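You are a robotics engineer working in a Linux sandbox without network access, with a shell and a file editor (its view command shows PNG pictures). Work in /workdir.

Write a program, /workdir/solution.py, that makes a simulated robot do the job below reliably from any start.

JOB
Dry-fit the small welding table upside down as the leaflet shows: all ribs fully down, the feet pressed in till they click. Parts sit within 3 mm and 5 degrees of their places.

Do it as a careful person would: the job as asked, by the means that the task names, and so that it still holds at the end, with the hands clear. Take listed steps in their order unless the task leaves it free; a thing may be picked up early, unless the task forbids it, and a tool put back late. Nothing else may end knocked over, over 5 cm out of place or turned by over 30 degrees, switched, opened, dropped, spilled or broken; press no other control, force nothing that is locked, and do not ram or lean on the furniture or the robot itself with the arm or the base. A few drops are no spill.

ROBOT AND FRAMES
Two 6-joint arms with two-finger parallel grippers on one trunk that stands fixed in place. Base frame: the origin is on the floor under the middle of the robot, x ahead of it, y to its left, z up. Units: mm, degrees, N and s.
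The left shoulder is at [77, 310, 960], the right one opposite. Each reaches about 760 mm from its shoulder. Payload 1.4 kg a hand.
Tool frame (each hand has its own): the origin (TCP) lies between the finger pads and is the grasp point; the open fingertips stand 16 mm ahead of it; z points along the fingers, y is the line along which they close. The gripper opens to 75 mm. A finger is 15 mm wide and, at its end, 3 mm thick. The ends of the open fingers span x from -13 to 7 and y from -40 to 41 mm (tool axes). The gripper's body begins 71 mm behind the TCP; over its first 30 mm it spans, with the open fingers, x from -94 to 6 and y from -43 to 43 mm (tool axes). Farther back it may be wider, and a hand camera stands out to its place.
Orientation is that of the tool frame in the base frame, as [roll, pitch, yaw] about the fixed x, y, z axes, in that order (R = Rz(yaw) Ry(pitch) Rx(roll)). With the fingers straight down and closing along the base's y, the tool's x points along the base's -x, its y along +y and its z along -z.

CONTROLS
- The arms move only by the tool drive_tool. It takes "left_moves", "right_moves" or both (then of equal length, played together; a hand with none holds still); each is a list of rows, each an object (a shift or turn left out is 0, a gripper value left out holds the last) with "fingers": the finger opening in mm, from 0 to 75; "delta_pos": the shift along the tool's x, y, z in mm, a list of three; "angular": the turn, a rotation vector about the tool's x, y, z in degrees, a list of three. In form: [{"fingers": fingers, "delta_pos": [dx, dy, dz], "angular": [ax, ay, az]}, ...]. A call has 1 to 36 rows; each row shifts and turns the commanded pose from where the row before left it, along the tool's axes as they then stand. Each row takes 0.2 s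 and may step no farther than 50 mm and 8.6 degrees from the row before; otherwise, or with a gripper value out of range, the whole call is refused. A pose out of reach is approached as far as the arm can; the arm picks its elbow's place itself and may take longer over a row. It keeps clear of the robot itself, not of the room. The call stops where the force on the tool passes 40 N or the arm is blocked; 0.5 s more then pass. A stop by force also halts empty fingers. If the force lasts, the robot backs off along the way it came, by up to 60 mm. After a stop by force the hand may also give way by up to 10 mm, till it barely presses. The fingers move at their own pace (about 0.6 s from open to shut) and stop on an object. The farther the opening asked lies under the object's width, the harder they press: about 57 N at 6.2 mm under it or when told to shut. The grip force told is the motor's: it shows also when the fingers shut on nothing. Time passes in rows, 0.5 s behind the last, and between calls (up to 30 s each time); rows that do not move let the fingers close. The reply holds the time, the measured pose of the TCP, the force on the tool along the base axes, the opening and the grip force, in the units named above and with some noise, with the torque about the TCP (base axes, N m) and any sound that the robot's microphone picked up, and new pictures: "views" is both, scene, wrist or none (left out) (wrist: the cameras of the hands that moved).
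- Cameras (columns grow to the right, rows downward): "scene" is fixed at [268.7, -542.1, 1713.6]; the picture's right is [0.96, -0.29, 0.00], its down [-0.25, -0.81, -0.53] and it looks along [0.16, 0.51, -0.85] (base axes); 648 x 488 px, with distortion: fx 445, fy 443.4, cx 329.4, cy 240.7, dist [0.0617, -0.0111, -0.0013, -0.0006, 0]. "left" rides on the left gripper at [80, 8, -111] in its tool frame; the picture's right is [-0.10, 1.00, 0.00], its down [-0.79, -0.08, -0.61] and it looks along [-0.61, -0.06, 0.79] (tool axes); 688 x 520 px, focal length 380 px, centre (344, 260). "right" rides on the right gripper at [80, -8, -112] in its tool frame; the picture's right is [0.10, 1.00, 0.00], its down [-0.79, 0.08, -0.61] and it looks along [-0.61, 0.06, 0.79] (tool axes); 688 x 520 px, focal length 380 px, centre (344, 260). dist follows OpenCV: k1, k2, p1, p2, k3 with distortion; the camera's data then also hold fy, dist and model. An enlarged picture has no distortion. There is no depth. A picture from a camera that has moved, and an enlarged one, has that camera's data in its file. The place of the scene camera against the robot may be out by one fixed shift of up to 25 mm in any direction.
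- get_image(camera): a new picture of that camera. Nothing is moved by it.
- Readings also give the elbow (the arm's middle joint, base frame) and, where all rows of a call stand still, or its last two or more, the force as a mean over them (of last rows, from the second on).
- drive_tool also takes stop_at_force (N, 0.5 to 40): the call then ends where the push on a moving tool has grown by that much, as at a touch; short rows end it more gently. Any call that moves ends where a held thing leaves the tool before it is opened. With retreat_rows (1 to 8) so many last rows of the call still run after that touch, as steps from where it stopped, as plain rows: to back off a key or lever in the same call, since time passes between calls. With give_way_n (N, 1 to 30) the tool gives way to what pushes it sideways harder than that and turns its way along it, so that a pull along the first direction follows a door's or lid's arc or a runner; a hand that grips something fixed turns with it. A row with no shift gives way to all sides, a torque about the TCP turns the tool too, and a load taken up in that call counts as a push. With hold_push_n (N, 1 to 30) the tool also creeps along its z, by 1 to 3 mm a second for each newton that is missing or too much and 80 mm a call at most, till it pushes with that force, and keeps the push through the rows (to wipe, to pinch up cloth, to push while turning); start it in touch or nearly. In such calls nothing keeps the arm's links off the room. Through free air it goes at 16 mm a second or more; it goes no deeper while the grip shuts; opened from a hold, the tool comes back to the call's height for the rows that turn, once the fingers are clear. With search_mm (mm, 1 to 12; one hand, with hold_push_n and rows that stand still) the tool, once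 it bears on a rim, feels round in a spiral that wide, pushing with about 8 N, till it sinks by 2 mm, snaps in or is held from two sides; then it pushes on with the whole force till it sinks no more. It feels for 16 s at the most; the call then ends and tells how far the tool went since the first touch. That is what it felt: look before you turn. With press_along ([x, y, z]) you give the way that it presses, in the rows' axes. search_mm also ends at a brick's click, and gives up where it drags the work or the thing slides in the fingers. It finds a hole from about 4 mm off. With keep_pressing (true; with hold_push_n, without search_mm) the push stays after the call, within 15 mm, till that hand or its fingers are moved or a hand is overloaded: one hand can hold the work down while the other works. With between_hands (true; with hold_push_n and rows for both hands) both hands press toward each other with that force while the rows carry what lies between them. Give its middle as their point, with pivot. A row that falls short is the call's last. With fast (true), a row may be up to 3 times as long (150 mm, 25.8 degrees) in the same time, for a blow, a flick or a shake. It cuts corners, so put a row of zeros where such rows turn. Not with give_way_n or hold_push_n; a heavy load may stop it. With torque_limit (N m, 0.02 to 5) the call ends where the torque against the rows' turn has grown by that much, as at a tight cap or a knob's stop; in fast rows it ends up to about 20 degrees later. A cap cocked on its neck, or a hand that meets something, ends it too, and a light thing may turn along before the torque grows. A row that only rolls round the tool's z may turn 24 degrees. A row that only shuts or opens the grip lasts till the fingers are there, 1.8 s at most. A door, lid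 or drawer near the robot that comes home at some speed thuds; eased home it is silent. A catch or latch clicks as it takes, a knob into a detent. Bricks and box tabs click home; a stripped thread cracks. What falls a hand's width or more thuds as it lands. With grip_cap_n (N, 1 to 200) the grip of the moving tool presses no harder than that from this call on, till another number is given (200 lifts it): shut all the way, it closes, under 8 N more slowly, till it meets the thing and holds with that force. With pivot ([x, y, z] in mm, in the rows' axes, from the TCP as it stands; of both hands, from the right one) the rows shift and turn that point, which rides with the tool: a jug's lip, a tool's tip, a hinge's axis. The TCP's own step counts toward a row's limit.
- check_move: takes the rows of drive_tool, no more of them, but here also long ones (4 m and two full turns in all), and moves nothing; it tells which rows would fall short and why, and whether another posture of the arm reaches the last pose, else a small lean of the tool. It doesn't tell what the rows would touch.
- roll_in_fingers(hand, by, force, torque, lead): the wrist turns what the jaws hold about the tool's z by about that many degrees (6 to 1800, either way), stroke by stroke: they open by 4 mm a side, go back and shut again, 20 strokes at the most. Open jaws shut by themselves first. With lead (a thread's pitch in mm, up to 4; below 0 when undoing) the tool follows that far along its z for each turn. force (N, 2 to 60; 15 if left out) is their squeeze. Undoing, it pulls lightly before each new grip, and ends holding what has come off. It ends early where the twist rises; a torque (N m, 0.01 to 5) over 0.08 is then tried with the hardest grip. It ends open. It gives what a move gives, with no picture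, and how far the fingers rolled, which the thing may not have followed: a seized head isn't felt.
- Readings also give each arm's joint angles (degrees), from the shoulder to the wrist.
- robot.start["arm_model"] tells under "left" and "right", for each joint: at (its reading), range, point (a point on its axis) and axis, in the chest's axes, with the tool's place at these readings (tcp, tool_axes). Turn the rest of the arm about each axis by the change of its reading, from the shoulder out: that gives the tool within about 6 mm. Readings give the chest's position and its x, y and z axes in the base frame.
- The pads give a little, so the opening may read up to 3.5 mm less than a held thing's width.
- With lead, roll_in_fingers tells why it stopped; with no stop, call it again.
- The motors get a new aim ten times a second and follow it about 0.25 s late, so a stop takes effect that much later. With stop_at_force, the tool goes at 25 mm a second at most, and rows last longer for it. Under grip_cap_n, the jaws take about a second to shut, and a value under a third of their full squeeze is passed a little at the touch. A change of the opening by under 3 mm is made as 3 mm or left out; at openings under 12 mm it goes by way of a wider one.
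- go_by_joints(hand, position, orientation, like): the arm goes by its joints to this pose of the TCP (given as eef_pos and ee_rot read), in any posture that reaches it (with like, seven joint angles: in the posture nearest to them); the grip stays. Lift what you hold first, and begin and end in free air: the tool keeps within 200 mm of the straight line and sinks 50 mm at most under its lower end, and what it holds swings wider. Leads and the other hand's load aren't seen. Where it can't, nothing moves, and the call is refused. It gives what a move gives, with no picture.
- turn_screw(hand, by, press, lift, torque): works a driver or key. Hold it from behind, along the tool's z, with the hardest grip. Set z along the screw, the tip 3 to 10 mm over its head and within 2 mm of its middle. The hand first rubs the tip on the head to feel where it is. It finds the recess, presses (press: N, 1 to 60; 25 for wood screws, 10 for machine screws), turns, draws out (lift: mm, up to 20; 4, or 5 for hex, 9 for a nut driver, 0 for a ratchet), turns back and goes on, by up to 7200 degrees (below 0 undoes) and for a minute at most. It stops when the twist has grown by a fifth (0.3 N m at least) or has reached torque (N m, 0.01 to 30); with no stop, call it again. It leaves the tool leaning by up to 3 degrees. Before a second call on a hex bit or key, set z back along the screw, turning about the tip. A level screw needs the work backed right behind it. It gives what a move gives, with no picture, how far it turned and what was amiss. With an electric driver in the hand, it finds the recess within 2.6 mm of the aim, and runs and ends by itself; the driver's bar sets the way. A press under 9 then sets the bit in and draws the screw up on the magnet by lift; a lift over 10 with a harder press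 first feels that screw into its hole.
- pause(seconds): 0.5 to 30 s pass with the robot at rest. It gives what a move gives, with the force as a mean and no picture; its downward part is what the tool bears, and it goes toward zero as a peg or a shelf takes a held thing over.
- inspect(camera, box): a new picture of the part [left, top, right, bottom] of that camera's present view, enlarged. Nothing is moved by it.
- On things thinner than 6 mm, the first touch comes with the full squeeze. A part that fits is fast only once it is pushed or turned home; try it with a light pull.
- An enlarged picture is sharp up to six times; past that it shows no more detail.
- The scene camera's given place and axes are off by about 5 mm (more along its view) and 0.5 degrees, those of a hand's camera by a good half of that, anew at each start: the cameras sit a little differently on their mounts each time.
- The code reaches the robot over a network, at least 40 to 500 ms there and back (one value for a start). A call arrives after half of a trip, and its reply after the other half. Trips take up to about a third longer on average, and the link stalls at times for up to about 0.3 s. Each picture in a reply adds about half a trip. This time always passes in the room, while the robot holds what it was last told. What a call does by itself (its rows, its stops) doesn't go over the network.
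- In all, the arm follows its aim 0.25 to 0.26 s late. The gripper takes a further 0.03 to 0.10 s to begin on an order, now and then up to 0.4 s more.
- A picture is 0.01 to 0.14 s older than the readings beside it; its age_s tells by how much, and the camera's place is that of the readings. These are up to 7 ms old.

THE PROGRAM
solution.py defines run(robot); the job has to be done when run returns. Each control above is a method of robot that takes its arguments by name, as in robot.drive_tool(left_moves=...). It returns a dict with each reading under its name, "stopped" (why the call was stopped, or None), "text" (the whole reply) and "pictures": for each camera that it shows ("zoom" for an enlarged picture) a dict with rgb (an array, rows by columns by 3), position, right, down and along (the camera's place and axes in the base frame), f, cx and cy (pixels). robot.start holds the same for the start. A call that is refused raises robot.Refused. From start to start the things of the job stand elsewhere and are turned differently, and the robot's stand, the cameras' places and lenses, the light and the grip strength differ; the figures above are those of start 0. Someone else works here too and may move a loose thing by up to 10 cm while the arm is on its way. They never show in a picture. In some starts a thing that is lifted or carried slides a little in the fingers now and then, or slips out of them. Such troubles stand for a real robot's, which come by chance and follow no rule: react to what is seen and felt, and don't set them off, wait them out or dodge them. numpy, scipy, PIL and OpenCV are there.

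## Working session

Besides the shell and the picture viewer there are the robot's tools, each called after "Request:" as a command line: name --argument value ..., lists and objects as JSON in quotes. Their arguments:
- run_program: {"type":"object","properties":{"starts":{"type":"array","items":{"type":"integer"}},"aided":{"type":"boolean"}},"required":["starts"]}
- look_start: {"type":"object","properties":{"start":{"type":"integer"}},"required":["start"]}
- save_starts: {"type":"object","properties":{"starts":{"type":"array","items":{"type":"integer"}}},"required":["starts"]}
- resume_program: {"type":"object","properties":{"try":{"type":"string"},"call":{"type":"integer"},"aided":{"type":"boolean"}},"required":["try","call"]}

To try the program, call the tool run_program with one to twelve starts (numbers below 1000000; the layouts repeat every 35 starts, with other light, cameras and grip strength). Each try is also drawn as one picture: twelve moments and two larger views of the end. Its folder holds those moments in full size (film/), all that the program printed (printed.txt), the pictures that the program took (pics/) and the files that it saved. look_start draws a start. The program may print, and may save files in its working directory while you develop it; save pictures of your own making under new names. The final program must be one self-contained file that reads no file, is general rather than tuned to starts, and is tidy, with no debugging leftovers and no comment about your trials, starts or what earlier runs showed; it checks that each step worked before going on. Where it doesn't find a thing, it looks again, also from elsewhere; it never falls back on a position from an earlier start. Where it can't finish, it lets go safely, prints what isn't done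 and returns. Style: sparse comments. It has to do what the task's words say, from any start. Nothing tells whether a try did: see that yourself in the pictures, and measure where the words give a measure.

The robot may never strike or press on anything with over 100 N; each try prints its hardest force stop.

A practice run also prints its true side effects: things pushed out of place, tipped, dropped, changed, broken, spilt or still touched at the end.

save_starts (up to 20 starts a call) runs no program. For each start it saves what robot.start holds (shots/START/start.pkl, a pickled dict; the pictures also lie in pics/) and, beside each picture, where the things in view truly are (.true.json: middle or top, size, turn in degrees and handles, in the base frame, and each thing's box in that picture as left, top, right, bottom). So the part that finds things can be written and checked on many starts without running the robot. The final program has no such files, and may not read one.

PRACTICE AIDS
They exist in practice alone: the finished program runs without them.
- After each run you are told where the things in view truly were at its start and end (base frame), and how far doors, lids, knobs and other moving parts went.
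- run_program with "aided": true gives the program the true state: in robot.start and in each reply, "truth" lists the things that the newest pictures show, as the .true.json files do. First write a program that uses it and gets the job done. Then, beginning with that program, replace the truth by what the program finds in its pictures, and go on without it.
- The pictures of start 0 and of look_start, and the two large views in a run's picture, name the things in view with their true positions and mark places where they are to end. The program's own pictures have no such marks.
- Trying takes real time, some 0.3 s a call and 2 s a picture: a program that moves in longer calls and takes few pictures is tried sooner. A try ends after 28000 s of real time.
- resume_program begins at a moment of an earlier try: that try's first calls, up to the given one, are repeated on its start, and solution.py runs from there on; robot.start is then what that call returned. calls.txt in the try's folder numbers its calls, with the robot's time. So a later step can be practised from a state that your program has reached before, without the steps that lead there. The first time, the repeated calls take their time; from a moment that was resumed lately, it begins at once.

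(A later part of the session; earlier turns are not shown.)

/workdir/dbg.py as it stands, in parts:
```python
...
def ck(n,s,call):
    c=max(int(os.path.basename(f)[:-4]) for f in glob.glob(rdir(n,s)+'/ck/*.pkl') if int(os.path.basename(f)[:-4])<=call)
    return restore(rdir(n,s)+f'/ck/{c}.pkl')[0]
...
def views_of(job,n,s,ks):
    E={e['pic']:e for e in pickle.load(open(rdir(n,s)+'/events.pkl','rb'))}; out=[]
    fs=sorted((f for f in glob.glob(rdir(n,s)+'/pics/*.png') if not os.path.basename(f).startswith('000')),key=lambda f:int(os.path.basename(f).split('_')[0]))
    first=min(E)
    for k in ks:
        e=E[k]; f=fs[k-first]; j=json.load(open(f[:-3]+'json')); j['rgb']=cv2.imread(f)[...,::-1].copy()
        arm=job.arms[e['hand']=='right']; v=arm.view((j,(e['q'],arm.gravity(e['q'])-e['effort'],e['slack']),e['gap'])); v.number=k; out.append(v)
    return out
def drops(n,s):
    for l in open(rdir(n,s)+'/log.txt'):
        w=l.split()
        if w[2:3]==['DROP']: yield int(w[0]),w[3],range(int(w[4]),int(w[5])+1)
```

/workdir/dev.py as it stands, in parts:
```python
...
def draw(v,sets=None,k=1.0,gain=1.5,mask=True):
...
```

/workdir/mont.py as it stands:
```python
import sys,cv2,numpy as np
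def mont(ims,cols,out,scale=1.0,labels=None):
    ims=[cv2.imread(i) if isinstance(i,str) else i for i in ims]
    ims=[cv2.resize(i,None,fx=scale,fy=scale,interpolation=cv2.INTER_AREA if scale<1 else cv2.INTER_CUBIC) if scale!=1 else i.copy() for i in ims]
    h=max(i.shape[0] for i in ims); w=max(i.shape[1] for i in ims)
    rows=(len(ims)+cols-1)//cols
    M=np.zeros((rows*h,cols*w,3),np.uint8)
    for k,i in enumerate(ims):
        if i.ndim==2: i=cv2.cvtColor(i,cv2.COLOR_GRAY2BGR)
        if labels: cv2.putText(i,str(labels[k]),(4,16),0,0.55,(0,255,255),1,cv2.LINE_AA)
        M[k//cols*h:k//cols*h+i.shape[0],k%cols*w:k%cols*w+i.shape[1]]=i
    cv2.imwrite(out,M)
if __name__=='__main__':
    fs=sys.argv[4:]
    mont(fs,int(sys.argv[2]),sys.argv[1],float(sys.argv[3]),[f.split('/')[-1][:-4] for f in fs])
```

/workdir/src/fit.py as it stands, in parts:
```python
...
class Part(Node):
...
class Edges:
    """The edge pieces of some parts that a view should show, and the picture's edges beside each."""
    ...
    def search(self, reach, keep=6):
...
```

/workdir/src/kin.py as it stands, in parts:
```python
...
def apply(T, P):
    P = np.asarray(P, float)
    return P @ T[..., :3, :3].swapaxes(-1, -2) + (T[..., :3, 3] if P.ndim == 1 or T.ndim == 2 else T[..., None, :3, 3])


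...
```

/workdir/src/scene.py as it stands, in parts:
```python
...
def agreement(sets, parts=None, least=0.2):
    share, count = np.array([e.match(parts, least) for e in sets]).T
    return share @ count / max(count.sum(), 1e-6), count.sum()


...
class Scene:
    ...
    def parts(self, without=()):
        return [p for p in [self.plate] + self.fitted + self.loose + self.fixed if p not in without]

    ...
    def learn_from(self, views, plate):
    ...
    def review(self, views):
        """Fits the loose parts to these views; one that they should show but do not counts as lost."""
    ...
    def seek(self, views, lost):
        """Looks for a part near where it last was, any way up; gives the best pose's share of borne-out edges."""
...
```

```bash
cd /workdir && cat src/kin.py src/shapes.py src/space.py src/tail.py
```

```text
from functools import lru_cache

import numpy as np
import cv2
from scipy.fft import fft2, ifft2
from scipy.linalg import block_diag
from scipy.sparse.csgraph import dijkstra
from scipy.spatial import cKDTree
from scipy.spatial.distance import cdist
from scipy.spatial.transform import Rotation as Rot


def rotm(w):
    return cv2.Rodrigues(np.radians(np.asarray(w, float)))[0]


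def rotv(R):
    return Rot.from_matrix(R[:3, :3]).as_rotvec(degrees=True)


def frame(p=(0, 0, 0), w=(0, 0, 0)):
    T = np.eye(4)
    T[:3, :3] = rotm(w)
    T[:3, 3] = p
    return T


def spin(axis, angle):
    """Turns about x, y or z, for one angle or a stack of them."""
    a, i, j = np.radians(angle), (axis + 1) % 3, (axis + 2) % 3
    T = np.tile(np.eye(4), np.shape(a) + (1, 1))
    T[..., i, i] = T[..., j, j] = np.cos(a)
    T[..., j, i], T[..., i, j] = np.sin(a), -np.sin(a)
    return T


def inv(T):
    U = np.eye(4)
    U[:3, :3] = T[:3, :3].T
    U[:3, 3] = -T[:3, :3].T @ T[:3, 3]
    return U


def apply(T, P):
    P = np.asarray(P, float)
    return P @ T[..., :3, :3].swapaxes(-1, -2) + (T[..., :3, 3] if P.ndim == 1 or T.ndim == 2 else T[..., None, :3, 3])


def shifted(T, d):
    U = T.copy()
    U[..., :3, 3] += d
    return U


FLIP = np.diag([-1.0, 1.0, -1.0, 1.0])
UP = np.array([0, 0, 1.0])


def down(p, yaw=0.0, lean=0.0):
    """Fingers down; the camera looks toward the heading yaw, and lean raises the fingers that way."""
    return frame(p, (0, 0, yaw)) @ frame(w=(0, -lean, 0)) @ FLIP


class Chain:
    """Joints: azimuth, shoulder, elbow, wrist pitch, wrist side tilt, roll."""
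    UPPER, FORE, BEND, WRIST = 264.0, 252.24, 13.76, 74.0
    TOOL = np.array([44.0, 0.0, 166.5])
    LOW = np.array([-140, -88, 22, -88, -88, -118.0])
    HIGH = np.array([140, 118, 175, 88, 88, 118.0])
    LEVER = np.array([7.5, 7.5, 6, 4, 3.6, 2.2])

    def __init__(self, start, hand):
        point = np.array(start['arm_model'][hand]['point']) + np.round(start['chest position'])
        self.base = np.array([point[0, 0], point[0, 1], point[1, 2]])

    def joints(self, q):
        """Shoulder, elbow, pitch joint and wrist centre."""
        a = np.radians(np.cumsum(q[..., 1:4], -1) - [0, self.BEND, 0])
        L, zero = np.array([self.UPPER, self.FORE, self.WRIST]), np.zeros_like(a[..., :1])
        r = np.cumsum(np.concatenate([zero + 20, L * np.sin(a)], -1), -1)
        z = np.cumsum(np.concatenate([zero, L * np.cos(a)], -1), -1)
        az = np.radians(q[..., :1])
        return self.base + np.stack([r * np.cos(az), r * np.sin(az), z], -1)

    def wrist(self, q):
        return spin(2, q[..., 0]) @ spin(1, q[..., 1:4].sum(-1)) @ spin(0, q[..., 4])

    def fk(self, q):
        T = self.wrist(q) @ spin(2, q[..., 5])
        T[..., :3, 3] = self.joints(q)[..., 3, :] + T[..., :3, :3] @ self.TOOL
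        return T

    def jacobian(self, q, point):
        """For each joint, a point's shift (mm) and turn per radian."""
        J, W, side = self.joints(q), self.wrist(q), spin(2, q[..., 0])[..., :3, 1]
        axes = np.stack([side * 0 + (0, 0, 1), side, side, side, W[..., :3, 0], W[..., :3, 2]], -2)
        on = np.concatenate([J[..., :1, :] * 0 + self.base, J, J[..., 3:, :]], -2)
        return np.concatenate([np.cross(axes, point[..., None, :] - on), axes], -1)

    def solve(self, T):
        """Joints for a pose or a stack of poses; out of reach, the elbow's angle goes on falling."""
        R = T[..., :3, :3]
        W = T[..., :3, 3] - R @ self.TOOL - self.base
        az = np.arctan2(W[..., 1], W[..., 0])
        c, s = np.cos(az)[..., None], np.sin(az)[..., None]
        out, side = c * R[..., 0, :] + s * R[..., 1, :], c * R[..., 1, :] - s * R[..., 0, :]
        pitch = np.arctan2(out[..., 2], R[..., 2, 2]) % (2 * np.pi)
        tilt = -np.arcsin(np.clip(side[..., 2], -1, 1))
        roll = np.arctan2(side[..., 0], side[..., 1])
        r = np.hypot(W[..., 0], W[..., 1]) - 20 - self.WRIST * np.sin(pitch)
        z = W[..., 2] - self.WRIST * np.cos(pitch)
        k = (r * r + z * z - self.UPPER ** 2 - self.FORE ** 2) / (2 * self.UPPER * self.FORE)
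        bend = np.arccos(np.clip(k, -1, 1))
        q1 = np.arctan2(r, z) - np.arctan2(self.FORE * np.sin(bend), self.UPPER + self.FORE * np.cos(bend))
        q2 = bend + np.radians(self.BEND)
        return np.degrees(np.stack([az, q1, q2 - np.maximum(k - 1, 0), pitch - q1 - q2, tilt, roll], -1))

    def room(self, q):
        return np.minimum(q - self.LOW, self.HIGH - q).min(-1)

    def stretch(self, q):
        """How much farther the wrist would get with a straight elbow."""
        return (self.UPPER + self.FORE) * (1 - np.cos(np.radians(q[..., 2] - self.BEND) / 2))


def read_pose(r, hand):
    T = np.eye(4)
    T[:3, :3] = Rot.from_euler('xyz', r[hand + '_ee_rot'], degrees=True).as_matrix()
    T[:3, 3] = r[hand + '_eef_pos']
    return T


BENCH = 740.0
LONG_Y = (-85.0, -49.25, 49.25, 85.0)
CROSS_X = (-135.0, -99.25, -33.0, 33.0, 99.25, 135.0)


class Shape:
    """Short pieces of a part's sharp edges, with their two faces' normals, and boxes that fill it."""

    def __init__(self, boxes):
        self.boxes = np.array(boxes, float).reshape(-1, 2, 3)
        self.hull = np.array([self.boxes[:, 0].min(0), self.boxes[:, 1].max(0)])
        self.pieces = np.zeros((0, 13))

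    def edge(self, a, b, n1, n2, convex=True, step=5.0):
        n = max(1, round(np.linalg.norm(b - a) / step))
        rows = [np.r_[a + (b - a) * (i + 0.5) / n, (b - a) / n, n1, n2, convex] for i in range(n)]
        self.pieces = np.vstack([self.pieces, rows])

    def prism(self, outline, low, high, axes=np.eye(3), caps=(1, -1), sides=True):
        u, v, w = np.asarray(axes, float)
        P = [x * u + y * v for x, y in outline]
        N = [np.cross(b - a, w) / np.linalg.norm(b - a) for a, b in zip(P, P[1:] + P[:1])]
        for i, (a, b) in enumerate(zip(P, P[1:] + P[:1])):
            for cap in caps:
                h = w * (high if cap > 0 else low)
                self.edge(a + h, b + h, N[i], cap * w)
            if sides and N[i] @ N[i - 1] < 0.8:
                self.edge(a + w * low, a + w * high, N[i - 1], N[i], np.cross(N[i - 1], N[i]) @ w > 0)
        return self


def rect(w, h, x=0.0, y=0.0):
    return [(x + a * w / 2, y + b * h / 2) for a, b in ((-1, -1), (1, -1), (1, 1), (-1, 1))]


def plate_shape():
    s = Shape([[(-150, -100, -6), (150, 100, 0)]]).prism(rect(300, 200), -6, 0, caps=(1,), sides=False)
    for x in (-66, 66):
        for y in LONG_Y:
            s.prism(rect(30.3, 5.3, x, y)[::-1], -6, 0, caps=(1,), sides=False)
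    for x in (-66, 0, 66):
        for y in (-25, 25):
            ring = [(x + 8.0 * np.cos(a), y - 8.0 * np.sin(a)) for a in np.radians(range(0, 360, 30))]
            s.prism(ring, -6, 0, caps=(1,), sides=False)
    return s


def rib_shape(half, notches, up):
    """Origin in the middle of the top edge; the notches open upward (with tabs below) or downward."""
    z, d = (0, -1) if up else (-44, 1)
    cut = [(x + a, z + d * b) for x in notches for a, b in ((-4.3, 0), (-2.8, 3), (-2.8, 22.4), (2.8, 22.4), (2.8, 3), (4.3, 0))]
    tabs = [(x + a, -44 - b) for x in (-66, 66) for a, b in ((-15, 0), (-15, 3.5), (-13.5, 5.4), (13.5, 5.4), (15, 3.5), (15, 0))]
    lower, upper = (tabs, cut) if up else (cut, [])
    outline = [(-half, -44), *lower, (half, -44), (half, 0), *upper[::-1], (-half, 0)]
    ends = [-half, *[x + a for x in notches for a in (-4, 4)], half]
    boxes = [[(a, -2.5, -44), (b, 2.5, 0)] for a, b in zip(ends[::2], ends[1::2])]
    boxes.append([(-half, -2.5, -44 if up else -21.5), (half, 2.5, -22.5 if up else 0)])
    if up:
        boxes += [[(x - 14, -2.5, -49), (x + 14, 2.5, -40)] for x in (-66, 66)]
    return Shape(boxes).prism(outline, -2.5, 2.5, [(1, 0, 0), (0, 0, 1), (0, -1, 0)])


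def leg_shape():
    s = Shape([[(-15, -15, -120), (15, 15, 0)]]).prism(rect(30, 30), -120, 0)
    return s.prism(rect(26, 26)[::-1], -120, 0, caps=(1,), sides=False)


def foot_shape():
    s = Shape([[(-14.8, -14.8, -11.7), (14.8, 14.8, 0)], [(-12.5, -12.5, -24), (12.5, 12.5, -9)]])
    return s.prism(rect(29.6, 29.6), -11.7, -0.2).prism(rect(25, 25), -24, -12, caps=(-1,))


def rack_shape(bar, half):
    return Shape([[(-bar - 11, -half, 0), (bar + 11, half, 8)]] + [[(x - 10, -half, 0), (x + 10, half, 26)] for x in (-bar, bar)])


SHAPES = {'plate': plate_shape(), 'long': rib_shape(145, CROSS_X, True), 'cross': rib_shape(95, LONG_Y, False),
          'leg': leg_shape(), 'foot': foot_shape(), 'long rack': rack_shape(79, 72), 'cross rack': rack_shape(69, 108),
          'leaflet': Shape([[(0, -210, -150), (297, 210, 0)]]).prism(rect(297, 420, 148.5), -3, 0, caps=(1,), sides=False),
          'stand': Shape([[(-200, -440, 600), (170, 440, 868)], [(-55, -55, 600), (55, 55, 1800)],
                          [(20, 250, 600), (135, 370, 1010)], [(20, -370, 600), (135, -250, 1010)]])}


@lru_cache
def gripper_balls(gap):
    """Balls (x, y, z, radius) that fill the fingers, the gripper's body and the camera, in the tool frame."""
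    balls = []
    for z in (14.5, 11, 6.5, 1, -6, -15, -26, -38, -52):
        back = np.interp(-z, (-16, 6, 31, 44, 52), (-5, -17, -42, -70, -94))
        r = np.interp(-z, (-16, 16, 58), (3, 7, 24)) / 2
        balls += [(x, side * (gap / 2 + r), z, r) for x in np.linspace(back + r, 8 - r, 3 + (z < 0) + (z < -30)) for side in (-1, 1)]
    balls += [(x, y, -80, 20) for x in (-75, -44, -12) for y in (-28, 0, 28)]
    balls += [(x, 0, -110, 13) for x in (0, 20, 40, 60)]
    return np.array(balls + [(-44, 0, -120, 34), (-44, 0, -166, 36), (88, 0, -111, 22)])


def hull_balls(shape):
    """Small balls along the edges of a shape's bounding box."""
    low, high = shape.hull + [[2.5], [-2.5]]
    P = np.stack(np.meshgrid(*[np.linspace(a, b, 1 + int(np.ceil((b - a) / 11))) for a, b in zip(low, high)]), -1).reshape(-1, 3)
    P = P[(np.isclose(P, low) | np.isclose(P, high)).sum(1) >= 2]
    return np.c_[P, np.full(len(P), 2.5)]


def arm_balls(arm, q, T, gap, held=None):
    """Centres and radii for the arm at the readings q, its tool being at T; held is (shape, pose in the hand)."""
    balls = gripper_balls(round(gap))
    if held:
        extra = hull_balls(held[0])
        balls = np.vstack([balls, np.c_[apply(held[1], extra[:, :3]), extra[:, 3]]])
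    J = apply(arm.ends(arm.theta)[0], arm.joints(q))
    upper, fore = np.linspace(0, 1, 4)[:-1, None], np.linspace(0, 1, 6)[:, None]
    links = [J[..., :1, :] * (1 - upper) + J[..., 1:2, :] * upper, J[..., 1:2, :] * (1 - fore) + J[..., 2:3, :] * fore,
             J[..., 3:, :] - 66 * arm.wrist(q)[..., None, :3, 0]]
    return np.concatenate([apply(T, balls[:, :3]), *links], -2), np.r_[balls[:, 3], [55] * 4, [44] * 6]


class Space:
    """What an arm has to keep clear of: the bench, parts as boxes, and the other arm as balls."""
    FAR = 40.0

    def __init__(self, parts, balls=None, exact=False):
        self.boxes = [(inv(p.world @ frame(box.mean(0))), np.ptp(box, axis=0) / 2)
                      for p in parts for box in ([p.shape.hull] if p.kind in KINDS and not exact else p.shape.boxes)]
        self.balls = balls

    def clearance(self, P, r, floor=BENCH):
        """The least distance of each pose's balls, up to FAR."""
        P = P.astype(np.float32)
        least = np.minimum((P[..., 2] - r).min(-1) - floor, self.FAR)
        low, high = (P - r[:, None]).min(-2), (P + r[:, None]).max(-2)
        for U, half in self.boxes:
            centre, reach = inv(U)[:3, 3], np.abs(U[:3, :3]).T @ half + self.FAR
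            near = np.flatnonzero(((low < centre + reach) & (high > centre - reach)).all(-1))
            if len(near):
                d = np.abs(apply(U.astype(np.float32), P[near])) - half
                d = np.sqrt((np.maximum(d, 0) ** 2).sum(-1)) + np.minimum(d.max(-1), 0)
                least[near] = np.minimum(least[near], (d - r).min(-1))
        if self.balls is not None:
            C, radii = self.balls
            for i in np.flatnonzero(((low < C.max(0) + 100) & (high > C.min(0) - 100)).all(-1)):
                least[i] = min(least[i], (cdist(P[i], C) - r[:, None] - radii).min() - 6)
        return least

    def around(self, arm, q, T, gap, held=None, floor=BENCH):
        """An arm's clearance at each of its postures, that of its hand from the robot's stand included."""
        P, r = arm_balls(arm, q, T, gap, held)
        return np.minimum(self.clearance(P, r, floor), Space([Part('stand', np.eye(4))]).clearance(P[:, :-10], r[:-10], 0))


def route(arm, space, goal, gap, held):
    """A way from the arm's present joints to the goal's, as small steps with their clearance; it keeps high if it can."""
    def clearance(q):
        return space.around(arm, q, arm.pose(q, arm.USUAL), gap, held)

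    def too_low(q):
        P, r = arm_balls(arm, q, arm.pose(q, arm.USUAL), gap, held)
        return np.clip(BENCH + 135 - (P[..., 2] - r).min(-1), 0, 30)

    def steps(a, b):
        return np.linspace(a, b, 2 + int(np.linalg.norm((b - a) * arm.LEVER) / 12))

    def passable(q, clear):
        """Near its ends a way may be as narrow as they are."""
        return clear > np.minimum((at_ends - 1.5 + 0.1 * cdist(q * arm.LEVER, ends * arm.LEVER)).min(1), 7)

    ends = np.array([arm.q, goal])
    at_ends = clearance(ends)
    if at_ends[1] < 0 or arm.room(goal) < 0.5:
        return None
    poses, rng = [], np.random.default_rng(0)
    for T in arm.pose(ends, arm.USUAL):
        home = np.r_[arm.base[:2] - T[:2, 3], 0] / np.linalg.norm(arm.base[:2] - T[:2, 3])
        poses += [shifted(T, home * back + (0, 0, up)) for up in (30, 70, 120, 180) for back in (0, 40, 100, 180)]
        poses += [T @ frame((0, 0, -back)) for back in (40, 100)]
    for _ in range(40):
        az = rng.uniform(ends[:, 0].min() - 25, ends[:, 0].max() + 25)
        at = arm.base + rotm((0, 0, az)) @ (rng.uniform(200, 420), 0, rng.uniform(-30, 110))
        poses.append(down(at, az + rng.uniform(-70, 70), rng.uniform(0, 45)))
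    vias = arm.aim(np.array(poses))
    vias = vias[arm.room(vias) > 3]
    nodes = np.vstack([ends, vias[passable(vias, clearance(vias))]])
    cost = cdist(nodes * arm.LEVER, nodes * arm.LEVER) + 40
    known = {}
    for _ in range(400):
        total, before = dijkstra(cost, indices=0, return_predecessors=True)
        if total[1] > 1e6:
            break
        way = [1]
        while way[0]:
            way.insert(0, before[way[0]])
        legs = list(zip(way, way[1:]))
        if all(leg in known for leg in legs):
            return np.vstack([steps(nodes[a], nodes[b]) for a, b in legs]), np.concatenate([known[leg] for leg in legs])
        for a, b in set(legs) - set(known):
            q = steps(nodes[a], nodes[b])
            c = known[a, b] = clearance(q)
            known[b, a] = c[::-1]
            extra = (np.maximum(30 - c, 0) ** 2).sum() / 5 + too_low(q).sum() if passable(q, c).all() else 1e7
            cost[a, b] = cost[b, a] = cost[a, b] + extra
    return None


import re, pickle, os, sys, time, traceback, types, json
np.set_printoptions(precision=2, suppress=True, linewidth=250)
cv2.setNumThreads(1)
CONF = json.load(open('/workdir/conf.json'))
_S = dict(calls=0, pic=0, time=0.0, log=None, events=[])


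def _draw(v):
    im = cv2.convertScaleAbs(np.ascontiguousarray(v.rgb[..., ::-1]), alpha=1.4)
    cv2.drawContours(im, cv2.findContours((~v.clear).astype(np.uint8), cv2.RETR_LIST, cv2.CHAIN_APPROX_SIMPLE)[0], -1, (255, 128, 0), 1)
    for e in v.drawn:
        for uv, a, g in zip(*e):
            cv2.line(im, tuple(np.round((uv - a * .2) * 16).astype(int)), tuple(np.round((uv + a * .2) * 16).astype(int)), (0, 255, 0) if g else (0, 0, 255), 1, cv2.LINE_AA, 4)
    return im


_view = View.__init__


def _init(v, *a):
    _view(v, *a); v.drawn, v.number = [], _S['pic']


View.__init__ = _init


def note(*a):
    if _S['log'] is None:
        _S['log'] = open('log.txt', 'w'); os.makedirs('ov', exist_ok=True)
    out = []
    for x in a:
        if isinstance(x, list) and x and isinstance(x[0], Edges):
            for e in x:
                if len(e.uv):
                    t = e.linear([])[0]
                    e.view.drawn.append((e.uv + e.normal * t[:, None], e.along, ((np.abs(e.peak - t[:, None]) < 1.2) & (e.strength > .2)).any(1)))
                cv2.imwrite('ov/%03d.jpg' % e.view.number, _draw(e.view)); out.append('#%d' % e.view.number)
        elif isinstance(x, (float, np.floating)): out.append('%.2f' % x)
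        elif isinstance(x, np.ndarray): out.append('[' + ' '.join('%.1f' % y for y in x.ravel()) + ']')
        elif isinstance(x, tuple): out.append(' '.join('%.2f' % y for y in x))
        else: out.append(str(x))
    _S['log'].write('%d %.0f ' % (_S['calls'], _S['time']) + ' '.join(out) + '\n'); _S['log'].flush()


class _Robot:
    def __init__(s, robot): s.r, s.start, s.Refused = robot, robot.start, robot.Refused

    def __getattr__(s, name):
        def call(**k):
            _S['calls'] += 1
            try: r = getattr(s.r, name)(**k)
            except s.Refused as e:
                note('REFUSED', name, str(e)[:200]); raise
            _S['time'] = r.get('time', _S['time']); _S['pic'] += len(r.get('pictures') or ())
            extra = [l for l in r['text'].split('\n') if not re.match(r'(left|right)_(eef|ee_|ft_|wrist|finger|joint|elbow|mean)|chest|time|(left|right) joints allow|stops so far|$', l)]
            if r.get('stopped') or (name not in ('get_image', 'inspect') and extra): note('REPLY', name, r.get('stopped'), '|'.join(extra)[:500])
            return r
        return call


class _P(pickle.Pickler):
    def persistent_id(s, o):
        if isinstance(o, _Robot): return 'robot'
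        if isinstance(o, np.ndarray) and o.shape == (520, 688, 3): return 'x'
        if isinstance(o, type) and globals().get(o.__name__) is o and o.__module__ == __name__: return 'c' + o.__name__
        if isinstance(o, Shape):
            for k, v in SHAPES.items():
                if v is o: return 's' + k


def checkpoint(job):
    os.makedirs('ck', exist_ok=True)
    with open('ck/%d.pkl' % _S['calls'], 'wb') as f: _P(f).dump((job, _S['calls'], _S['pic']))


def restore(path, robot=None):
    class U(pickle.Unpickler):
        def persistent_load(s, k): return robot if k == 'robot' else None if k == 'x' else globals()[k[1:]] if k[0] == 'c' else SHAPES[k[1:]]
    return U(open(path, 'rb')).load()


_run = run
_picture = Arm.picture


def _logged(a):
    p = _picture(a)
    _S['events'].append(dict(pic=_S['pic'], hand=a.hand, q=a.q, effort=a.effort, slack=a.slack, gap=a.gap, theta=a.theta, held=a.held and (a.held.kind, a.held.T)))
    pickle.dump(_S['events'], open('events.pkl', 'wb'))
    return p


Arm.picture = _logged


def run(robot):
    robot = _Robot(robot); t0 = time.process_time()
    try:
        if CONF.get('resume'):
            job, _S['calls'], _S['pic'] = restore(CONF['resume'], robot)
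            exec(CONF.get('exec', ''), globals(), locals())
            if CONF.get('exp'): exec(open(CONF['exp']).read(), globals()); experiment(robot, job)
            else: job.assemble()
        elif CONF.get('exp'):
            exec(open(CONF['exp']).read(), globals()); experiment(robot)
        else:
            _run(robot)
    except Exception:
        note('CRASH', traceback.format_exc()); print(traceback.format_exc()[-60:])
    note('END cpu', time.process_time() - t0)
```

```bash
cd /workdir && cat src/fit.py; cat src/exp_drop.py; cat dbg.py; cat t41.py; cat dev.py
```

```text
def twist(T):
    return np.r_[T[:3, 3], rotv(T)]


def spread(*sigmas):
    return np.diag(np.square(np.array(sigmas, float)))


def pivoting(middle, cov):
    """The covariance of a pose whose turns go about a point other than its origin."""
    A = np.eye(6)
    A[:3, 3:] = np.radians(np.cross(np.eye(3), middle[:3, 3]))
    return A @ cov @ A.T


class Node:
    """A pose on its parent, with the value and covariance (own axes, mm and degrees) expected of it."""

    def __init__(self, T, cov=None, parent=None):
        self.parent = parent
        self.expect(T, cov)

    def expect(self, T, cov):
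        self.T, self.T0, self.cov, self.post = T.copy(), T.copy(), cov, cov

    def chain(self):
        return (self.parent.chain() if self.parent else []) + [self]

    @property
    def world(self):
        return self.parent.world @ self.T if self.parent else self.T


class Part(Node):
    def __init__(self, kind, T, cov=None, parent=None, shape=None):
        super().__init__(T, cov, parent)
        self.kind, self.shape = kind, shape or SHAPES[kind]


def gripper_hulls(gap):
    """Convex pieces of the fingers and the gripper's body, in the tool frame."""
    levels = [(16.5, -4, 3), (-6, -16, 7.5), (-58, -70, 24), (-72, -94, 26)]
    hulls = [[(x, y, z) for x in (-94, 14) for y in (-52, 52) for z in (-62, -90)]]
    for side in (-1, 1):
        for pair in zip(levels, levels[1:]):
            hulls.append([(x, side * (gap / 2 + y), z) for z, back, thick in pair for x in (back, 7) for y in (0, thick)])
    return np.array(hulls, float)


class View:
    """A hand camera's picture; tool is the node of that hand's true pose."""

    def __init__(self, picture, tool, mount, gap):
        self.rgb, self.tool, self.mount = picture['rgb'], tool, mount
        self.f, self.centre = picture['f'], np.array([picture['cx'], picture['cy']]) - 0.5
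        self.log = cv2.GaussianBlur(np.log(self.rgb.astype(np.float32) + 12), (0, 0), 0.7)
        self.size = np.array(self.rgb.shape[1::-1])
        mask = np.zeros(self.rgb.shape[:2], np.uint8)
        for hull in gripper_hulls(gap):
            cv2.fillConvexPoly(mask, cv2.convexHull(self.pixels(apply(inv(mount), hull)).astype(np.int32)), 1)
        grow = 2 * int(self.f / 65) + 1
        self.clear = cv2.dilate(mask, np.ones((grow, grow), np.uint8)) == 0

    @property
    def camera(self):
        return self.tool.world @ self.mount

    def pixels(self, P):
        return self.centre + self.f * P[..., :2] / np.maximum(P[..., 2:], 5)

    def project(self, P):
        return self.pixels(apply(inv(self.camera), P))

    def cover(self, centres, radii):
        """Blanks out some balls."""
        P, mask = apply(inv(self.camera), centres), np.zeros(self.clear.shape, np.uint8)
        for uv, p, r in zip(self.pixels(P), P, radii):
            if p[2] > r + 10:
                cv2.circle(mask, np.clip(uv, -5000, 5000).astype(int), int((r + 2) * self.f * np.linalg.norm(p) / p[2] ** 2) + 2, 1, -1)
        self.clear &= mask == 0

    def shows(self, uv, border=3):
        inside = np.all((uv > border) & (uv < self.size - 1 - border), -1)
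        ij = np.clip(uv, 0, self.size - 1).astype(int)
        return inside & self.clear[ij[..., 1], ij[..., 0]]


def hidden(P, eye, parts, shrink=0.25):
    """Which of the points P are behind a part when seen from the eye."""
    out = np.zeros(len(P), bool)
    for part in parts:
        U = inv(part.world)
        o, d = apply(U, eye), (P - eye) @ U[:3, :3].T
        d = 1 / np.where(np.abs(d) < 1e-6, 1e-6, d)
        boxes = part.shape.boxes + [[shrink], [-shrink]]
        todo = np.flatnonzero(~out)
        for B in (part.shape.hull[None], boxes):
            a, b = (B[:, 0] - o) * d[todo, None], (B[:, 1] - o) * d[todo, None]
            near, far = np.minimum(a, b).max(-1), np.maximum(a, b).min(-1)
            todo = todo[((near < far) & (near < 1) & (far > 0)).any(1)]
        out[todo] = True
    return out


class Edges:
    """The edge pieces of some parts that a view should show, and the picture's edges beside each."""

    def __init__(self, view, parts, screens):
        self.view, self.parts = view, parts
        eye, rows = view.camera[:3, 3], [np.zeros((0, 10))]
        for k, part in enumerate(parts):
            S, W = part.shape.pieces, part.world
            ray = apply(inv(W), eye) - S[:, :3]
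            a, b = (S[:, 6:9] * ray).sum(1) > 0, (S[:, 9:12] * ray).sum(1) > 0
            S = S[np.where(S[:, 12] > 0, a | b, a & b)]
            rows.append(np.c_[np.full(len(S), k), S[:, :3], apply(W, S[:, :3]), S[:, 3:6] @ W[:3, :3].T])
        R = np.vstack(rows)
        a, b = view.project(R[:, 4:7] - R[:, 7:] / 2), view.project(R[:, 4:7] + R[:, 7:] / 2)
        ahead = apply(inv(view.camera), R[:, 4:7])[:, 2] > 25
        keep = np.flatnonzero(ahead & view.shows(a) & view.shows(b) & (np.linalg.norm(b - a, axis=1) > 1.5))
        keep = keep[~hidden(R[keep, 4:7], eye, screens)]
        uv, along = view.project(R[keep, 4:7]), (b - a)[keep]
        length = np.linalg.norm(along, axis=1)
        normal = along[:, ::-1] * [-1, 1] / length[:, None]
        i, j = cKDTree(uv).query_pairs(10, output_type='ndarray').T
        apart = np.abs(((uv[j] - uv[i]) * normal[i]).sum(1))
        beside = np.abs(((uv[j] - uv[i]) * along[i]).sum(1)) < 0.6 * length[i] ** 2
        merged = beside & (apart > 0.5) & (apart < 2.2) & (np.abs((normal[i] * normal[j]).sum(1)) > 0.9)
        alone = np.ones(len(keep), bool)
        alone[i[merged]] = alone[j[merged]] = False
        self.owner, self.local = R[keep[alone], 0].astype(int), R[keep[alone], 1:4]
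        self.uv, self.along, self.normal = uv[alone], along[alone], normal[alone]
        self.weight = np.clip(length[alone] / 8, 0.25, 1)

    def search(self, reach, keep=6):
        self.peak, self.strength = np.zeros((2, len(self.uv), keep))
        if not len(self.uv):
            return
        t = np.arange(-reach - 2, reach + 3)
        at = self.uv[:, None] + self.normal[:, None] * t[:, None]
        profile = 0
        for s in np.linspace(-0.36, 0.36, 5):
            grid = (at + s * self.along[:, None]).astype(np.float32)
            profile = profile + cv2.remap(self.view.log, grid, None, cv2.INTER_LINEAR, borderMode=cv2.BORDER_REPLICATE) / 5
        d = (profile[:, 2:] - profile[:, :-2]) / 2
        grey = d.mean(-1)
        g = np.sqrt(grey ** 2 + 2 * ((d - grey[..., None]) ** 2).mean(-1))
        a, b, c = g[:, :-2], g[:, 1:-1], g[:, 2:]
        top = np.where((b > a) & (b >= c) & self.view.shows(at[:, 2:-2], 1), b, 0)
        place = t[2:-2] + 0.5 * (a - c) / np.minimum(a - 2 * b + c, -1e-6)
        best = np.argsort(-top, 1)[:, :keep]
        top = np.take_along_axis(top, best, 1)
        self.peak = np.take_along_axis(place, best, 1)
        self.strength = top ** 2 / (top ** 2 + 0.018 ** 2) * (0.6 + 0.4 * top / (top[:, :1] + 1e-6))

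    def linear(self, nodes):
        """How far each piece now lies from where it was sought, and how that changes with the nodes."""
        view, U = self.view, inv(self.view.camera)
        P, J = np.zeros((len(self.uv), 3)), np.zeros((len(self.uv), 6 * len(nodes)))
        for k, part in enumerate(self.parts):
            P[self.owner == k] = apply(U @ part.world, self.local[self.owner == k])
        n = self.normal
        grad = view.f / P[:, 2:] * np.c_[n, -(n * P[:, :2]).sum(1) / P[:, 2]]
        for i, node in enumerate(nodes):
            sign = np.array([float(node in p.chain()) for p in self.parts])[self.owner] - (node is view.tool)
            M = U @ node.world
            J[:, 6 * i:6 * i + 6] = sign[:, None] * np.c_[grad @ M[:3, :3], np.radians(np.cross(P - M[:3, 3], grad)) @ M[:3, :3]]
        return ((view.pixels(P) - self.uv) * n).sum(1), J

    def support(self):
        """The strength of the picture's edge under each piece."""
        return ((np.abs(self.peak - self.linear([])[0][:, None]) < 1.2) * self.strength).max(1)

    def match(self, parts=None, least=0.2):
        """The share of the pieces that lie on an edge of the picture, and their number."""
        good = self.support() > least
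        use = np.isin(self.owner, [k for k, p in enumerate(self.parts) if parts is None or p in parts])
        w = self.weight[use]
        return float(w @ good[use] / max(w.sum(), 1e-6)), float(w.sum())


def best_offset(t0, J, peak, strength, weight, reach, rng):
    """Anneals over the whitened offset z for the most edge under the pieces at t0 + J z."""
    if len(t0) > 350:
        pick = rng.choice(len(t0), 350, replace=False)
        t0, J, peak, strength, weight = t0[pick], J[pick], peak[pick], strength[pick], weight[pick]
    _, s, Vt = np.linalg.svd(np.vstack([J / np.sqrt(len(J)), 1e-4 * np.eye(J.shape[1])]), full_matrices=False)
    A = (J @ Vt.T).astype(np.float32)
    grid = np.arange(-reach - 3, reach + 3.1, 0.5)
    base = np.arange(len(t0)) * len(grid)
    Z = rng.normal(size=(2500, len(s))) * np.minimum(1, 3 * s) * 1.2
    blur = max(s[0] / 3, 1.2)
    while True:
        table = (strength[..., None] * np.exp(-0.5 * ((grid - peak[..., None]) / blur) ** 2)).max(1)
        table = ((table - 0.5 * table.mean(1, keepdims=True)) * weight[:, None]).astype(np.float32).ravel()
        for _ in range(2):
            index = np.clip((t0 - grid[0] + Z.astype(np.float32) @ A.T) * 2 + 0.5, 0, len(grid) - 1).astype(np.int32)
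            score = table[base + index].sum(1) - 0.5 * (Z ** 2).sum(1)
            elite = []
            for i in np.argsort(-score)[:300]:
                if not elite or np.linalg.norm((Z[elite] - Z[i]) * s, axis=1).min() > 0.6 * blur:
                    elite.append(i)
                    if len(elite) == 24:
                        break
            top = Z[elite]
            step = np.minimum(0.55 * blur / s, 0.6)
            Z = np.vstack([top, np.repeat(top, 36, 0) + rng.normal(size=(36 * len(top), len(s))) * step])
        if blur < 1.0:
            return top[0] @ Vt
        blur /= 1.6


def fit(views, parts, nodes, screens=None):
    """Moves the nodes till the parts' edges lie on those of the views. Returns the views' Edges."""
    screens = parts if screens is None else screens
    cov = block_diag(*[n.cov for n in nodes])
    prior, rng = np.linalg.inv(cov), np.random.default_rng(0)

    def step(delta):
        for n, d in zip(nodes, delta.reshape(-1, 6)):
            n.T = n.T @ frame(d[:3], d[3:])

    def gather(sets):
        t, J = (np.concatenate(x) for x in zip(*[e.linear(nodes) for e in sets]))
        return (t, J, *(np.concatenate([getattr(e, k) for e in sets]) for k in ('peak', 'strength', 'weight')))

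    root = np.linalg.cholesky(block_diag(*[n.post for n in nodes]))
    for scale in (1.0, 0.3):
        sets = [Edges(v, parts, screens) for v in views]
        sigma = np.concatenate([np.linalg.norm(e.linear(nodes)[1] @ root, axis=1) for e in sets]) * scale
        if len(sigma) < 4 or np.percentile(sigma, 90) < 0.8:
            break
        reach = int(np.clip(3 * np.percentile(sigma, 90), 6, 90))
        for e in sets:
            e.search(reach, 6 + reach // 10)
        t, J, peak, strength, weight = gather(sets)
        step(scale * root @ best_offset(t, scale * J @ root, peak, strength, weight, reach, rng))
    for widths in ((2.0, 1.4, 1.0), (1.0, 0.8, 0.7, 0.7)):
        sets = [Edges(v, parts, screens) for v in views]
        for e in sets:
            e.search(6, 4)
        for width in widths:
            t, J, peak, strength, weight = gather(sets)
            off = peak - t[:, None]
            like = strength * np.exp(-0.5 * (off / width) ** 2)
            pick = like.argmax(1)[:, None]
            off, like = np.take_along_axis(off, pick, 1)[:, 0], np.take_along_axis(like, pick, 1)[:, 0]
            w = weight * like / (like + 0.15) / 0.8 ** 2
            H = J.T @ (J * w[:, None]) + prior
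            step(np.linalg.solve(H, J.T @ (w * off) - prior @ np.concatenate([twist(inv(n.T0) @ n.T) for n in nodes])))
    post = np.linalg.inv(H)
    for i, n in enumerate(nodes):
        n.post = post[6 * i:6 * i + 6, 6 * i:6 * i + 6]
    return sets
def experiment(robot, job=None):
    job = Job(robot); job.survey(0); scene = job.scene
    rng = np.random.default_rng(int(abs(robot.start['left_eef_pos'][0] * 1000 + robot.start['right_eef_pos'][1] * 77)))
    scene.missing = []
    for kind in ('foot', 'foot', 'leg', 'long', 'cross', 'foot', 'cross', 'long', 'leg', 'foot'):
        parts = [p for p in scene.loose if p.kind == kind]
        for i in rng.permutation(len(parts)):
            hop = hop_aside(scene, job.arms, parts[i])
            if hop: break
        if not hop: continue
        try:
            job.pick(hop); arm = hop.arm
            to = scene.plate.T[:3, 3] - arm.tool.T[:3, 3]; to[2] = 0; to /= np.linalg.norm(to)
            T = shifted(arm.tool.T, rng.uniform(10, 60) * UP)
            arm.line(T, step=15)
            U = T @ frame(w=rng.normal(size=3) * ((25, 25, 10) if kind == 'foot' else (7, 4, 8)))
            U = shifted(U, to * rng.uniform(0, 90) + rng.normal(size=3) * (12, 12, 0) + 10 * UP)
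            if arm.room(arm.joints_for(U)) < 3 or not job.reach(arm, U):
                U = shifted(T, to * 25); arm.line(U)
            qs = np.array([arm.q] * 3)
            part, arm.held = arm.held, None
            arm.play(qs, fingers=60); arm.load = 0.0
        except Lost as e:
            part = e.args[0]; note('natural')
        except Trouble as e:
            note('TROUBLE', repr(e)); continue
        part.T, part.parent = part.world, None
        scene.missing.append(part)
        first = _S['pic']
        job.circle(part.T[:3, 3])
        note('DROP', kind, first + 1, _S['pic'], part.T[:3, 3])
        checkpoint(job)
    for arm in job.arms: job.park(arm)
    checkpoint(job)
from dev import *
import json
_t=open('/workdir/src/tail.py').read(); exec(_t[_t.index('def restore'):_t.index('_run = run')])
def rdir(n,s): return f'/workdir/runs/{n:03d}_start{s}'
def ck(n,s,call):
    c=max(int(os.path.basename(f)[:-4]) for f in glob.glob(rdir(n,s)+'/ck/*.pkl') if int(os.path.basename(f)[:-4])<=call)
    return restore(rdir(n,s)+f'/ck/{c}.pkl')[0]
def shot(n,s,k):
    fs=sorted((f for f in glob.glob(rdir(n,s)+'/pics/*.png') if not os.path.basename(f).startswith('000')),key=lambda f:int(os.path.basename(f).split('_')[0]))
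    f=fs[k-1]; j=json.load(open(f[:-3]+'json')); j['rgb']=cv2.imread(f)[...,::-1].copy(); j['hand']=f[:-4].split('_')[-1]; return j
def view_of(job,n,s,k):
    p=shot(n,s,k); arm=job.arms[p['hand']=='right']; st=start(s%35); m0=inv(read_pose(st,arm.hand))@campose(st['pictures'][arm.hand])
    q=arm.solve(campose(p)@inv(m0)); return arm.view((p,(q,arm.gravity(q),np.zeros(6)),10))
import pickle
def views_of(job,n,s,ks):
    E={e['pic']:e for e in pickle.load(open(rdir(n,s)+'/events.pkl','rb'))}; out=[]
    fs=sorted((f for f in glob.glob(rdir(n,s)+'/pics/*.png') if not os.path.basename(f).startswith('000')),key=lambda f:int(os.path.basename(f).split('_')[0]))
    first=min(E)
    for k in ks:
        e=E[k]; f=fs[k-first]; j=json.load(open(f[:-3]+'json')); j['rgb']=cv2.imread(f)[...,::-1].copy()
        arm=job.arms[e['hand']=='right']; v=arm.view((j,(e['q'],arm.gravity(e['q'])-e['effort'],e['slack']),e['gap'])); v.number=k; out.append(v)
    return out
def drops(n,s):
    for l in open(rdir(n,s)+'/log.txt'):
        w=l.split()
        if w[2:3]==['DROP']: yield int(w[0]),w[3],range(int(w[4]),int(w[5])+1)
from dbg import *
from mont import mont
import sys
import dev; dev.note=lambda *a: os.environ.get("V") and a[0] in os.environ["V"] and print(*a)
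ims=[];lab=[]
for n,s,idx in eval(sys.argv[1]):
    D=list(drops(n,s))
    for i in idx:
        c,k,ks=D[i]; job=ck(n,s,c); vs=views_of(job,n,s,ks); sc=job.scene; t=time.time()
        sc.learn_from(vs,sc.plate); sc.lost=[]; sc.review(vs)
        g,sh,p=sc.seek(vs,sc.missing[-1]); sets=[Edges(v,[p],sc.parts()+[p]) for v in vs]; [e.search(6,4) for e in sets]
        print(n,s,i,k,'%.0fs gain %.0f share %.2f count %.0f'%(time.time()-t,g,sh,agreement(sets)[1]),apply(p.T,p.shape.hull.mean(0)).round(),'tilt %.0f'%np.degrees(np.arccos(p.T[2,2])))
        e=max(sets,key=lambda e:e.weight.sum()); ims.append(draw(e.view,sets,gain=1.3,mask=False)[:330,60:630]); lab.append(f'{s} {i} {k}')
mont(ims,3,sys.argv[2],0.8,lab)
import os
os.environ['OMP_NUM_THREADS']='1'; os.environ['OPENBLAS_NUM_THREADS']='1'
from ld import *
from truth import *
import time
for _f in [x for x in ('kin','shapes','fit','model','find','space','scene','plan','arm','job') if os.path.exists(f'/workdir/src/{x}.py')]: exec(compile(open(f'/workdir/src/{_f}.py').read(),_f,'exec'))
def campose(p):
    C=np.eye(4); C[:3,:3]=rotm(rotv(np.c_[p['right'],p['down'],p['along']])); C[:3,3]=p['position']; return C
def draw(v,sets=None,k=1.0,gain=1.5,mask=True):
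    im=cv2.convertScaleAbs(np.ascontiguousarray(v.rgb[...,::-1]),alpha=gain)
    if mask: 
        cs,_=cv2.findContours((~v.clear).astype(np.uint8),cv2.RETR_LIST,cv2.CHAIN_APPROX_SIMPLE); cv2.drawContours(im,cs,-1,(255,128,0),1)
    if k!=1: im=cv2.resize(im,None,fx=k,fy=k,interpolation=cv2.INTER_CUBIC)
    for e in sets or []:
        if e.view is not v or not len(e.uv): continue
        t=e.linear([])[0]; good=((np.abs(e.peak-t[:,None])<1.2)&(e.strength>.2)).any(1)
        for uv,a,n,tt,g in zip(e.uv,e.along,e.normal,t,good):
            p=(uv+n*tt+.5)*k-.5
            cv2.line(im,tuple(np.round((p-a*k*.25)*16).astype(int)),tuple(np.round((p+a*k*.25)*16).astype(int)),(0,255,0) if g else (0,0,255),1,cv2.LINE_AA,4)
    return im
def mkview(e,cov=None,tool=None):
    T=read_pose(e['r'],e['h']); 
    return View(e['pic'],tool or Node(T,spread(6,6,6,2.5,2.5,2.5) if cov is None else cov),inv(T)@campose(e['pic']),e['r'][e['h']+'_finger_gap'])
def resid(sets,kind,key,minpx=1.0,within=3.5):
    D={}
    for e in sets:
        if not len(e.uv): continue
        e.search(9,4); t=e.linear([])[0]; off=e.peak-t[:,None]; like=e.strength*np.exp(-.5*(off/within)**2); k=like.argmax(1); off=off[np.arange(len(k)),k]
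        for i in range(len(k)):
            p=e.parts[e.owner[i]]
            if p.kind!=kind or like[i,k[i]]<.3: continue
            S=p.shape.pieces; row=S[np.abs(S[:,:3]-e.local[i]).sum(1).argmin()]
            for n in (row[6:9],row[9:12]):
                kk=key(row[:3],n)
                if kk is None: continue
                a=e.view.project(apply(p.world,[row[:3],row[:3]+n*.1])); g=(a[1]-a[0])@e.normal[i]*10
                if abs(g)>minpx: D.setdefault(kk,[]).append(off[i]/g)
    for k in sorted(D):
        if len(D[k])>2: print(k,'%.2f sd %.2f n %d'%(np.median(D[k]),np.std(D[k]),len(D[k])),end=' | ')
    print()
def survey(s): return [e for e in load(12 if s<12 else 13 if s<25 else 14,s) if 'pic' in e]
def note(*a): NOTES.append(a)
NOTES=[]
```

```bash
cd /workdir && grep -c natural runs/02[89]*/log.txt; grep -h TROUBLE runs/02[0-7]*/log.txt | awk '{$1="";$2="";print}' | cut -c1-60 | sed 's/<.*//' | sort | uniq -c | sort -rn; cat ed.py; cat S; cat L; cat mont.py
```

```text
runs/028_start1/log.txt:0
runs/028_start10/log.txt:0
runs/028_start12/log.txt:0
runs/028_start2/log.txt:0
runs/028_start3/log.txt:0
runs/028_start5/log.txt:0
runs/028_start7/log.txt:0
runs/028_start9/log.txt:0
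runs/029_start14/log.txt:0
runs/029_start17/log.txt:0
runs/029_start21/log.txt:0
runs/029_start25/log.txt:0
     20   TROUBLE Trouble('a part or its place is out of reach') 2
      5   TROUBLE Lost(
      4   TROUBLE Trouble('no free way') 4
      3   TROUBLE Trouble('no free way') 5
      2   TROUBLE Trouble('a part is not where it was') 4
      1   TROUBLE Trouble('it does not click') 3
def sub(f,*pairs):
    f='/workdir/src/'+f; s=open(f).read()
    for a,b in zip(pairs[::2],pairs[1::2]):
        assert s.count(a)==1,(f,a,s.count(a))
        s=s.replace(a,b)
    open(f,'w').write(s)
def cut(f,a,b,new):
    f='/workdir/src/'+f; s=open(f).read(); i=s.index(a); j=s.index(b,i) if b else len(s)
    open(f,'w').write(s[:i]+new+s[j:])
#!/bin/bash
# S run : one line a start
for d in /workdir/runs/$(printf %03d $1)_start*; do f=$d/log.txt
echo "${d##*start}: ins $(grep -c ' seen ' $f) snap $(grep -c 'heard: snap' $f) hops $(grep -c HOP $f) stops $(grep -c 'passed its limit' $f) $(grep -E 'TROUBLE|CRASH' $f | sed -E 's/^([0-9]+) [0-9]+ (TROUBLE )?/\1:/; s/Trouble//; s/Traceback.*//; s/<<.*//' | cut -c1-50 | tr '\n' ' ') $(grep END $f)"; done
#!/bin/bash
# L run start [pattern] [tail]
grep -E "${3:-HOP|landed|pushed|upright|seen|check|lowered|poised|press |REPLY|CRASH|Trouble|END}" /workdir/runs/$(printf %03d $1)_start$2/log.txt | cut -c1-${W:-110} | tail -${4:-40}
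import sys,cv2,numpy as np
def mont(ims,cols,out,scale=1.0,labels=None):
    ims=[cv2.imread(i) if isinstance(i,str) else i for i in ims]
    ims=[cv2.resize(i,None,fx=scale,fy=scale,interpolation=cv2.INTER_AREA if scale<1 else cv2.INTER_CUBIC) if scale!=1 else i.copy() for i in ims]
    h=max(i.shape[0] for i in ims); w=max(i.shape[1] for i in ims)
    rows=(len(ims)+cols-1)//cols
    M=np.zeros((rows*h,cols*w,3),np.uint8)
    for k,i in enumerate(ims):
        if i.ndim==2: i=cv2.cvtColor(i,cv2.COLOR_GRAY2BGR)
        if labels: cv2.putText(i,str(labels[k]),(4,16),0,0.55,(0,255,255),1,cv2.LINE_AA)
        M[k//cols*h:k//cols*h+i.shape[0],k%cols*w:k%cols*w+i.shape[1]]=i
    cv2.imwrite(out,M)
if __name__=='__main__':
    fs=sys.argv[4:]
    mont(fs,int(sys.argv[2]),sys.argv[1],float(sys.argv[3]),[f.split('/')[-1][:-4] for f in fs])
```

```bash
cd /workdir && cat > t42.py <<'E'
from dbg import *
import sys
out={}
for n,s in eval(sys.argv[1]):
    D=list(drops(n,s))
    for i,(c,k,ks) in enumerate(D):
        try:
            job=ck(n,s,c); vs=views_of(job,n,s,ks); sc=job.scene
            sc.learn_from(vs,sc.plate); sc.lost=[]
            for j in range(i):
                if (n,s,j) in out and out[n,s,j][2]>.64: sc.loose.append(Part(out[n,s,j][0],out[n,s,j][4]))
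            sc.review(vs)
            g,sh,p=sc.seek(vs,sc.missing[-1]); sets=[Edges(v,[p],sc.parts()+[p]) for v in vs]; [e.search(6,4) for e in sets]
            out[n,s,i]=(k,g,sh,agreement(sets)[1],p.T,[(q.kind,q.T) for q in sc.loose],[q.kind for q in sc.lost],sc.missing[-1].T)
            print(n,s,i,k,'gain %.0f share %.2f count %.0f'%(g,sh,agreement(sets)[1]),apply(p.T,p.shape.hull.mean(0)).round(),'tilt %.0f'%np.degrees(np.arccos(p.T[2,2])),[q.kind for q in sc.lost],flush=True)
            e=max(sets,key=lambda e:e.weight.sum()); cv2.imwrite(f'v/seek_{s}_{i}.jpg',draw(e.view,sets,gain=1.3,mask=False))
        except Exception as e: print(n,s,i,'ERR',repr(e),flush=True)
        pickle.dump(out,open(sys.argv[2],'wb'))
E
nohup python t42.py "((28,3),(28,5),(28,7),(28,9))" seekA.pkl > seekA.txt 2>&1 &
cd /workdir && nohup python t42.py "((28,12),(29,17),(29,21),(29,25))" seekB.pkl > seekB.txt 2>&1 &
sleep 2; echo started
```

```text
started
```

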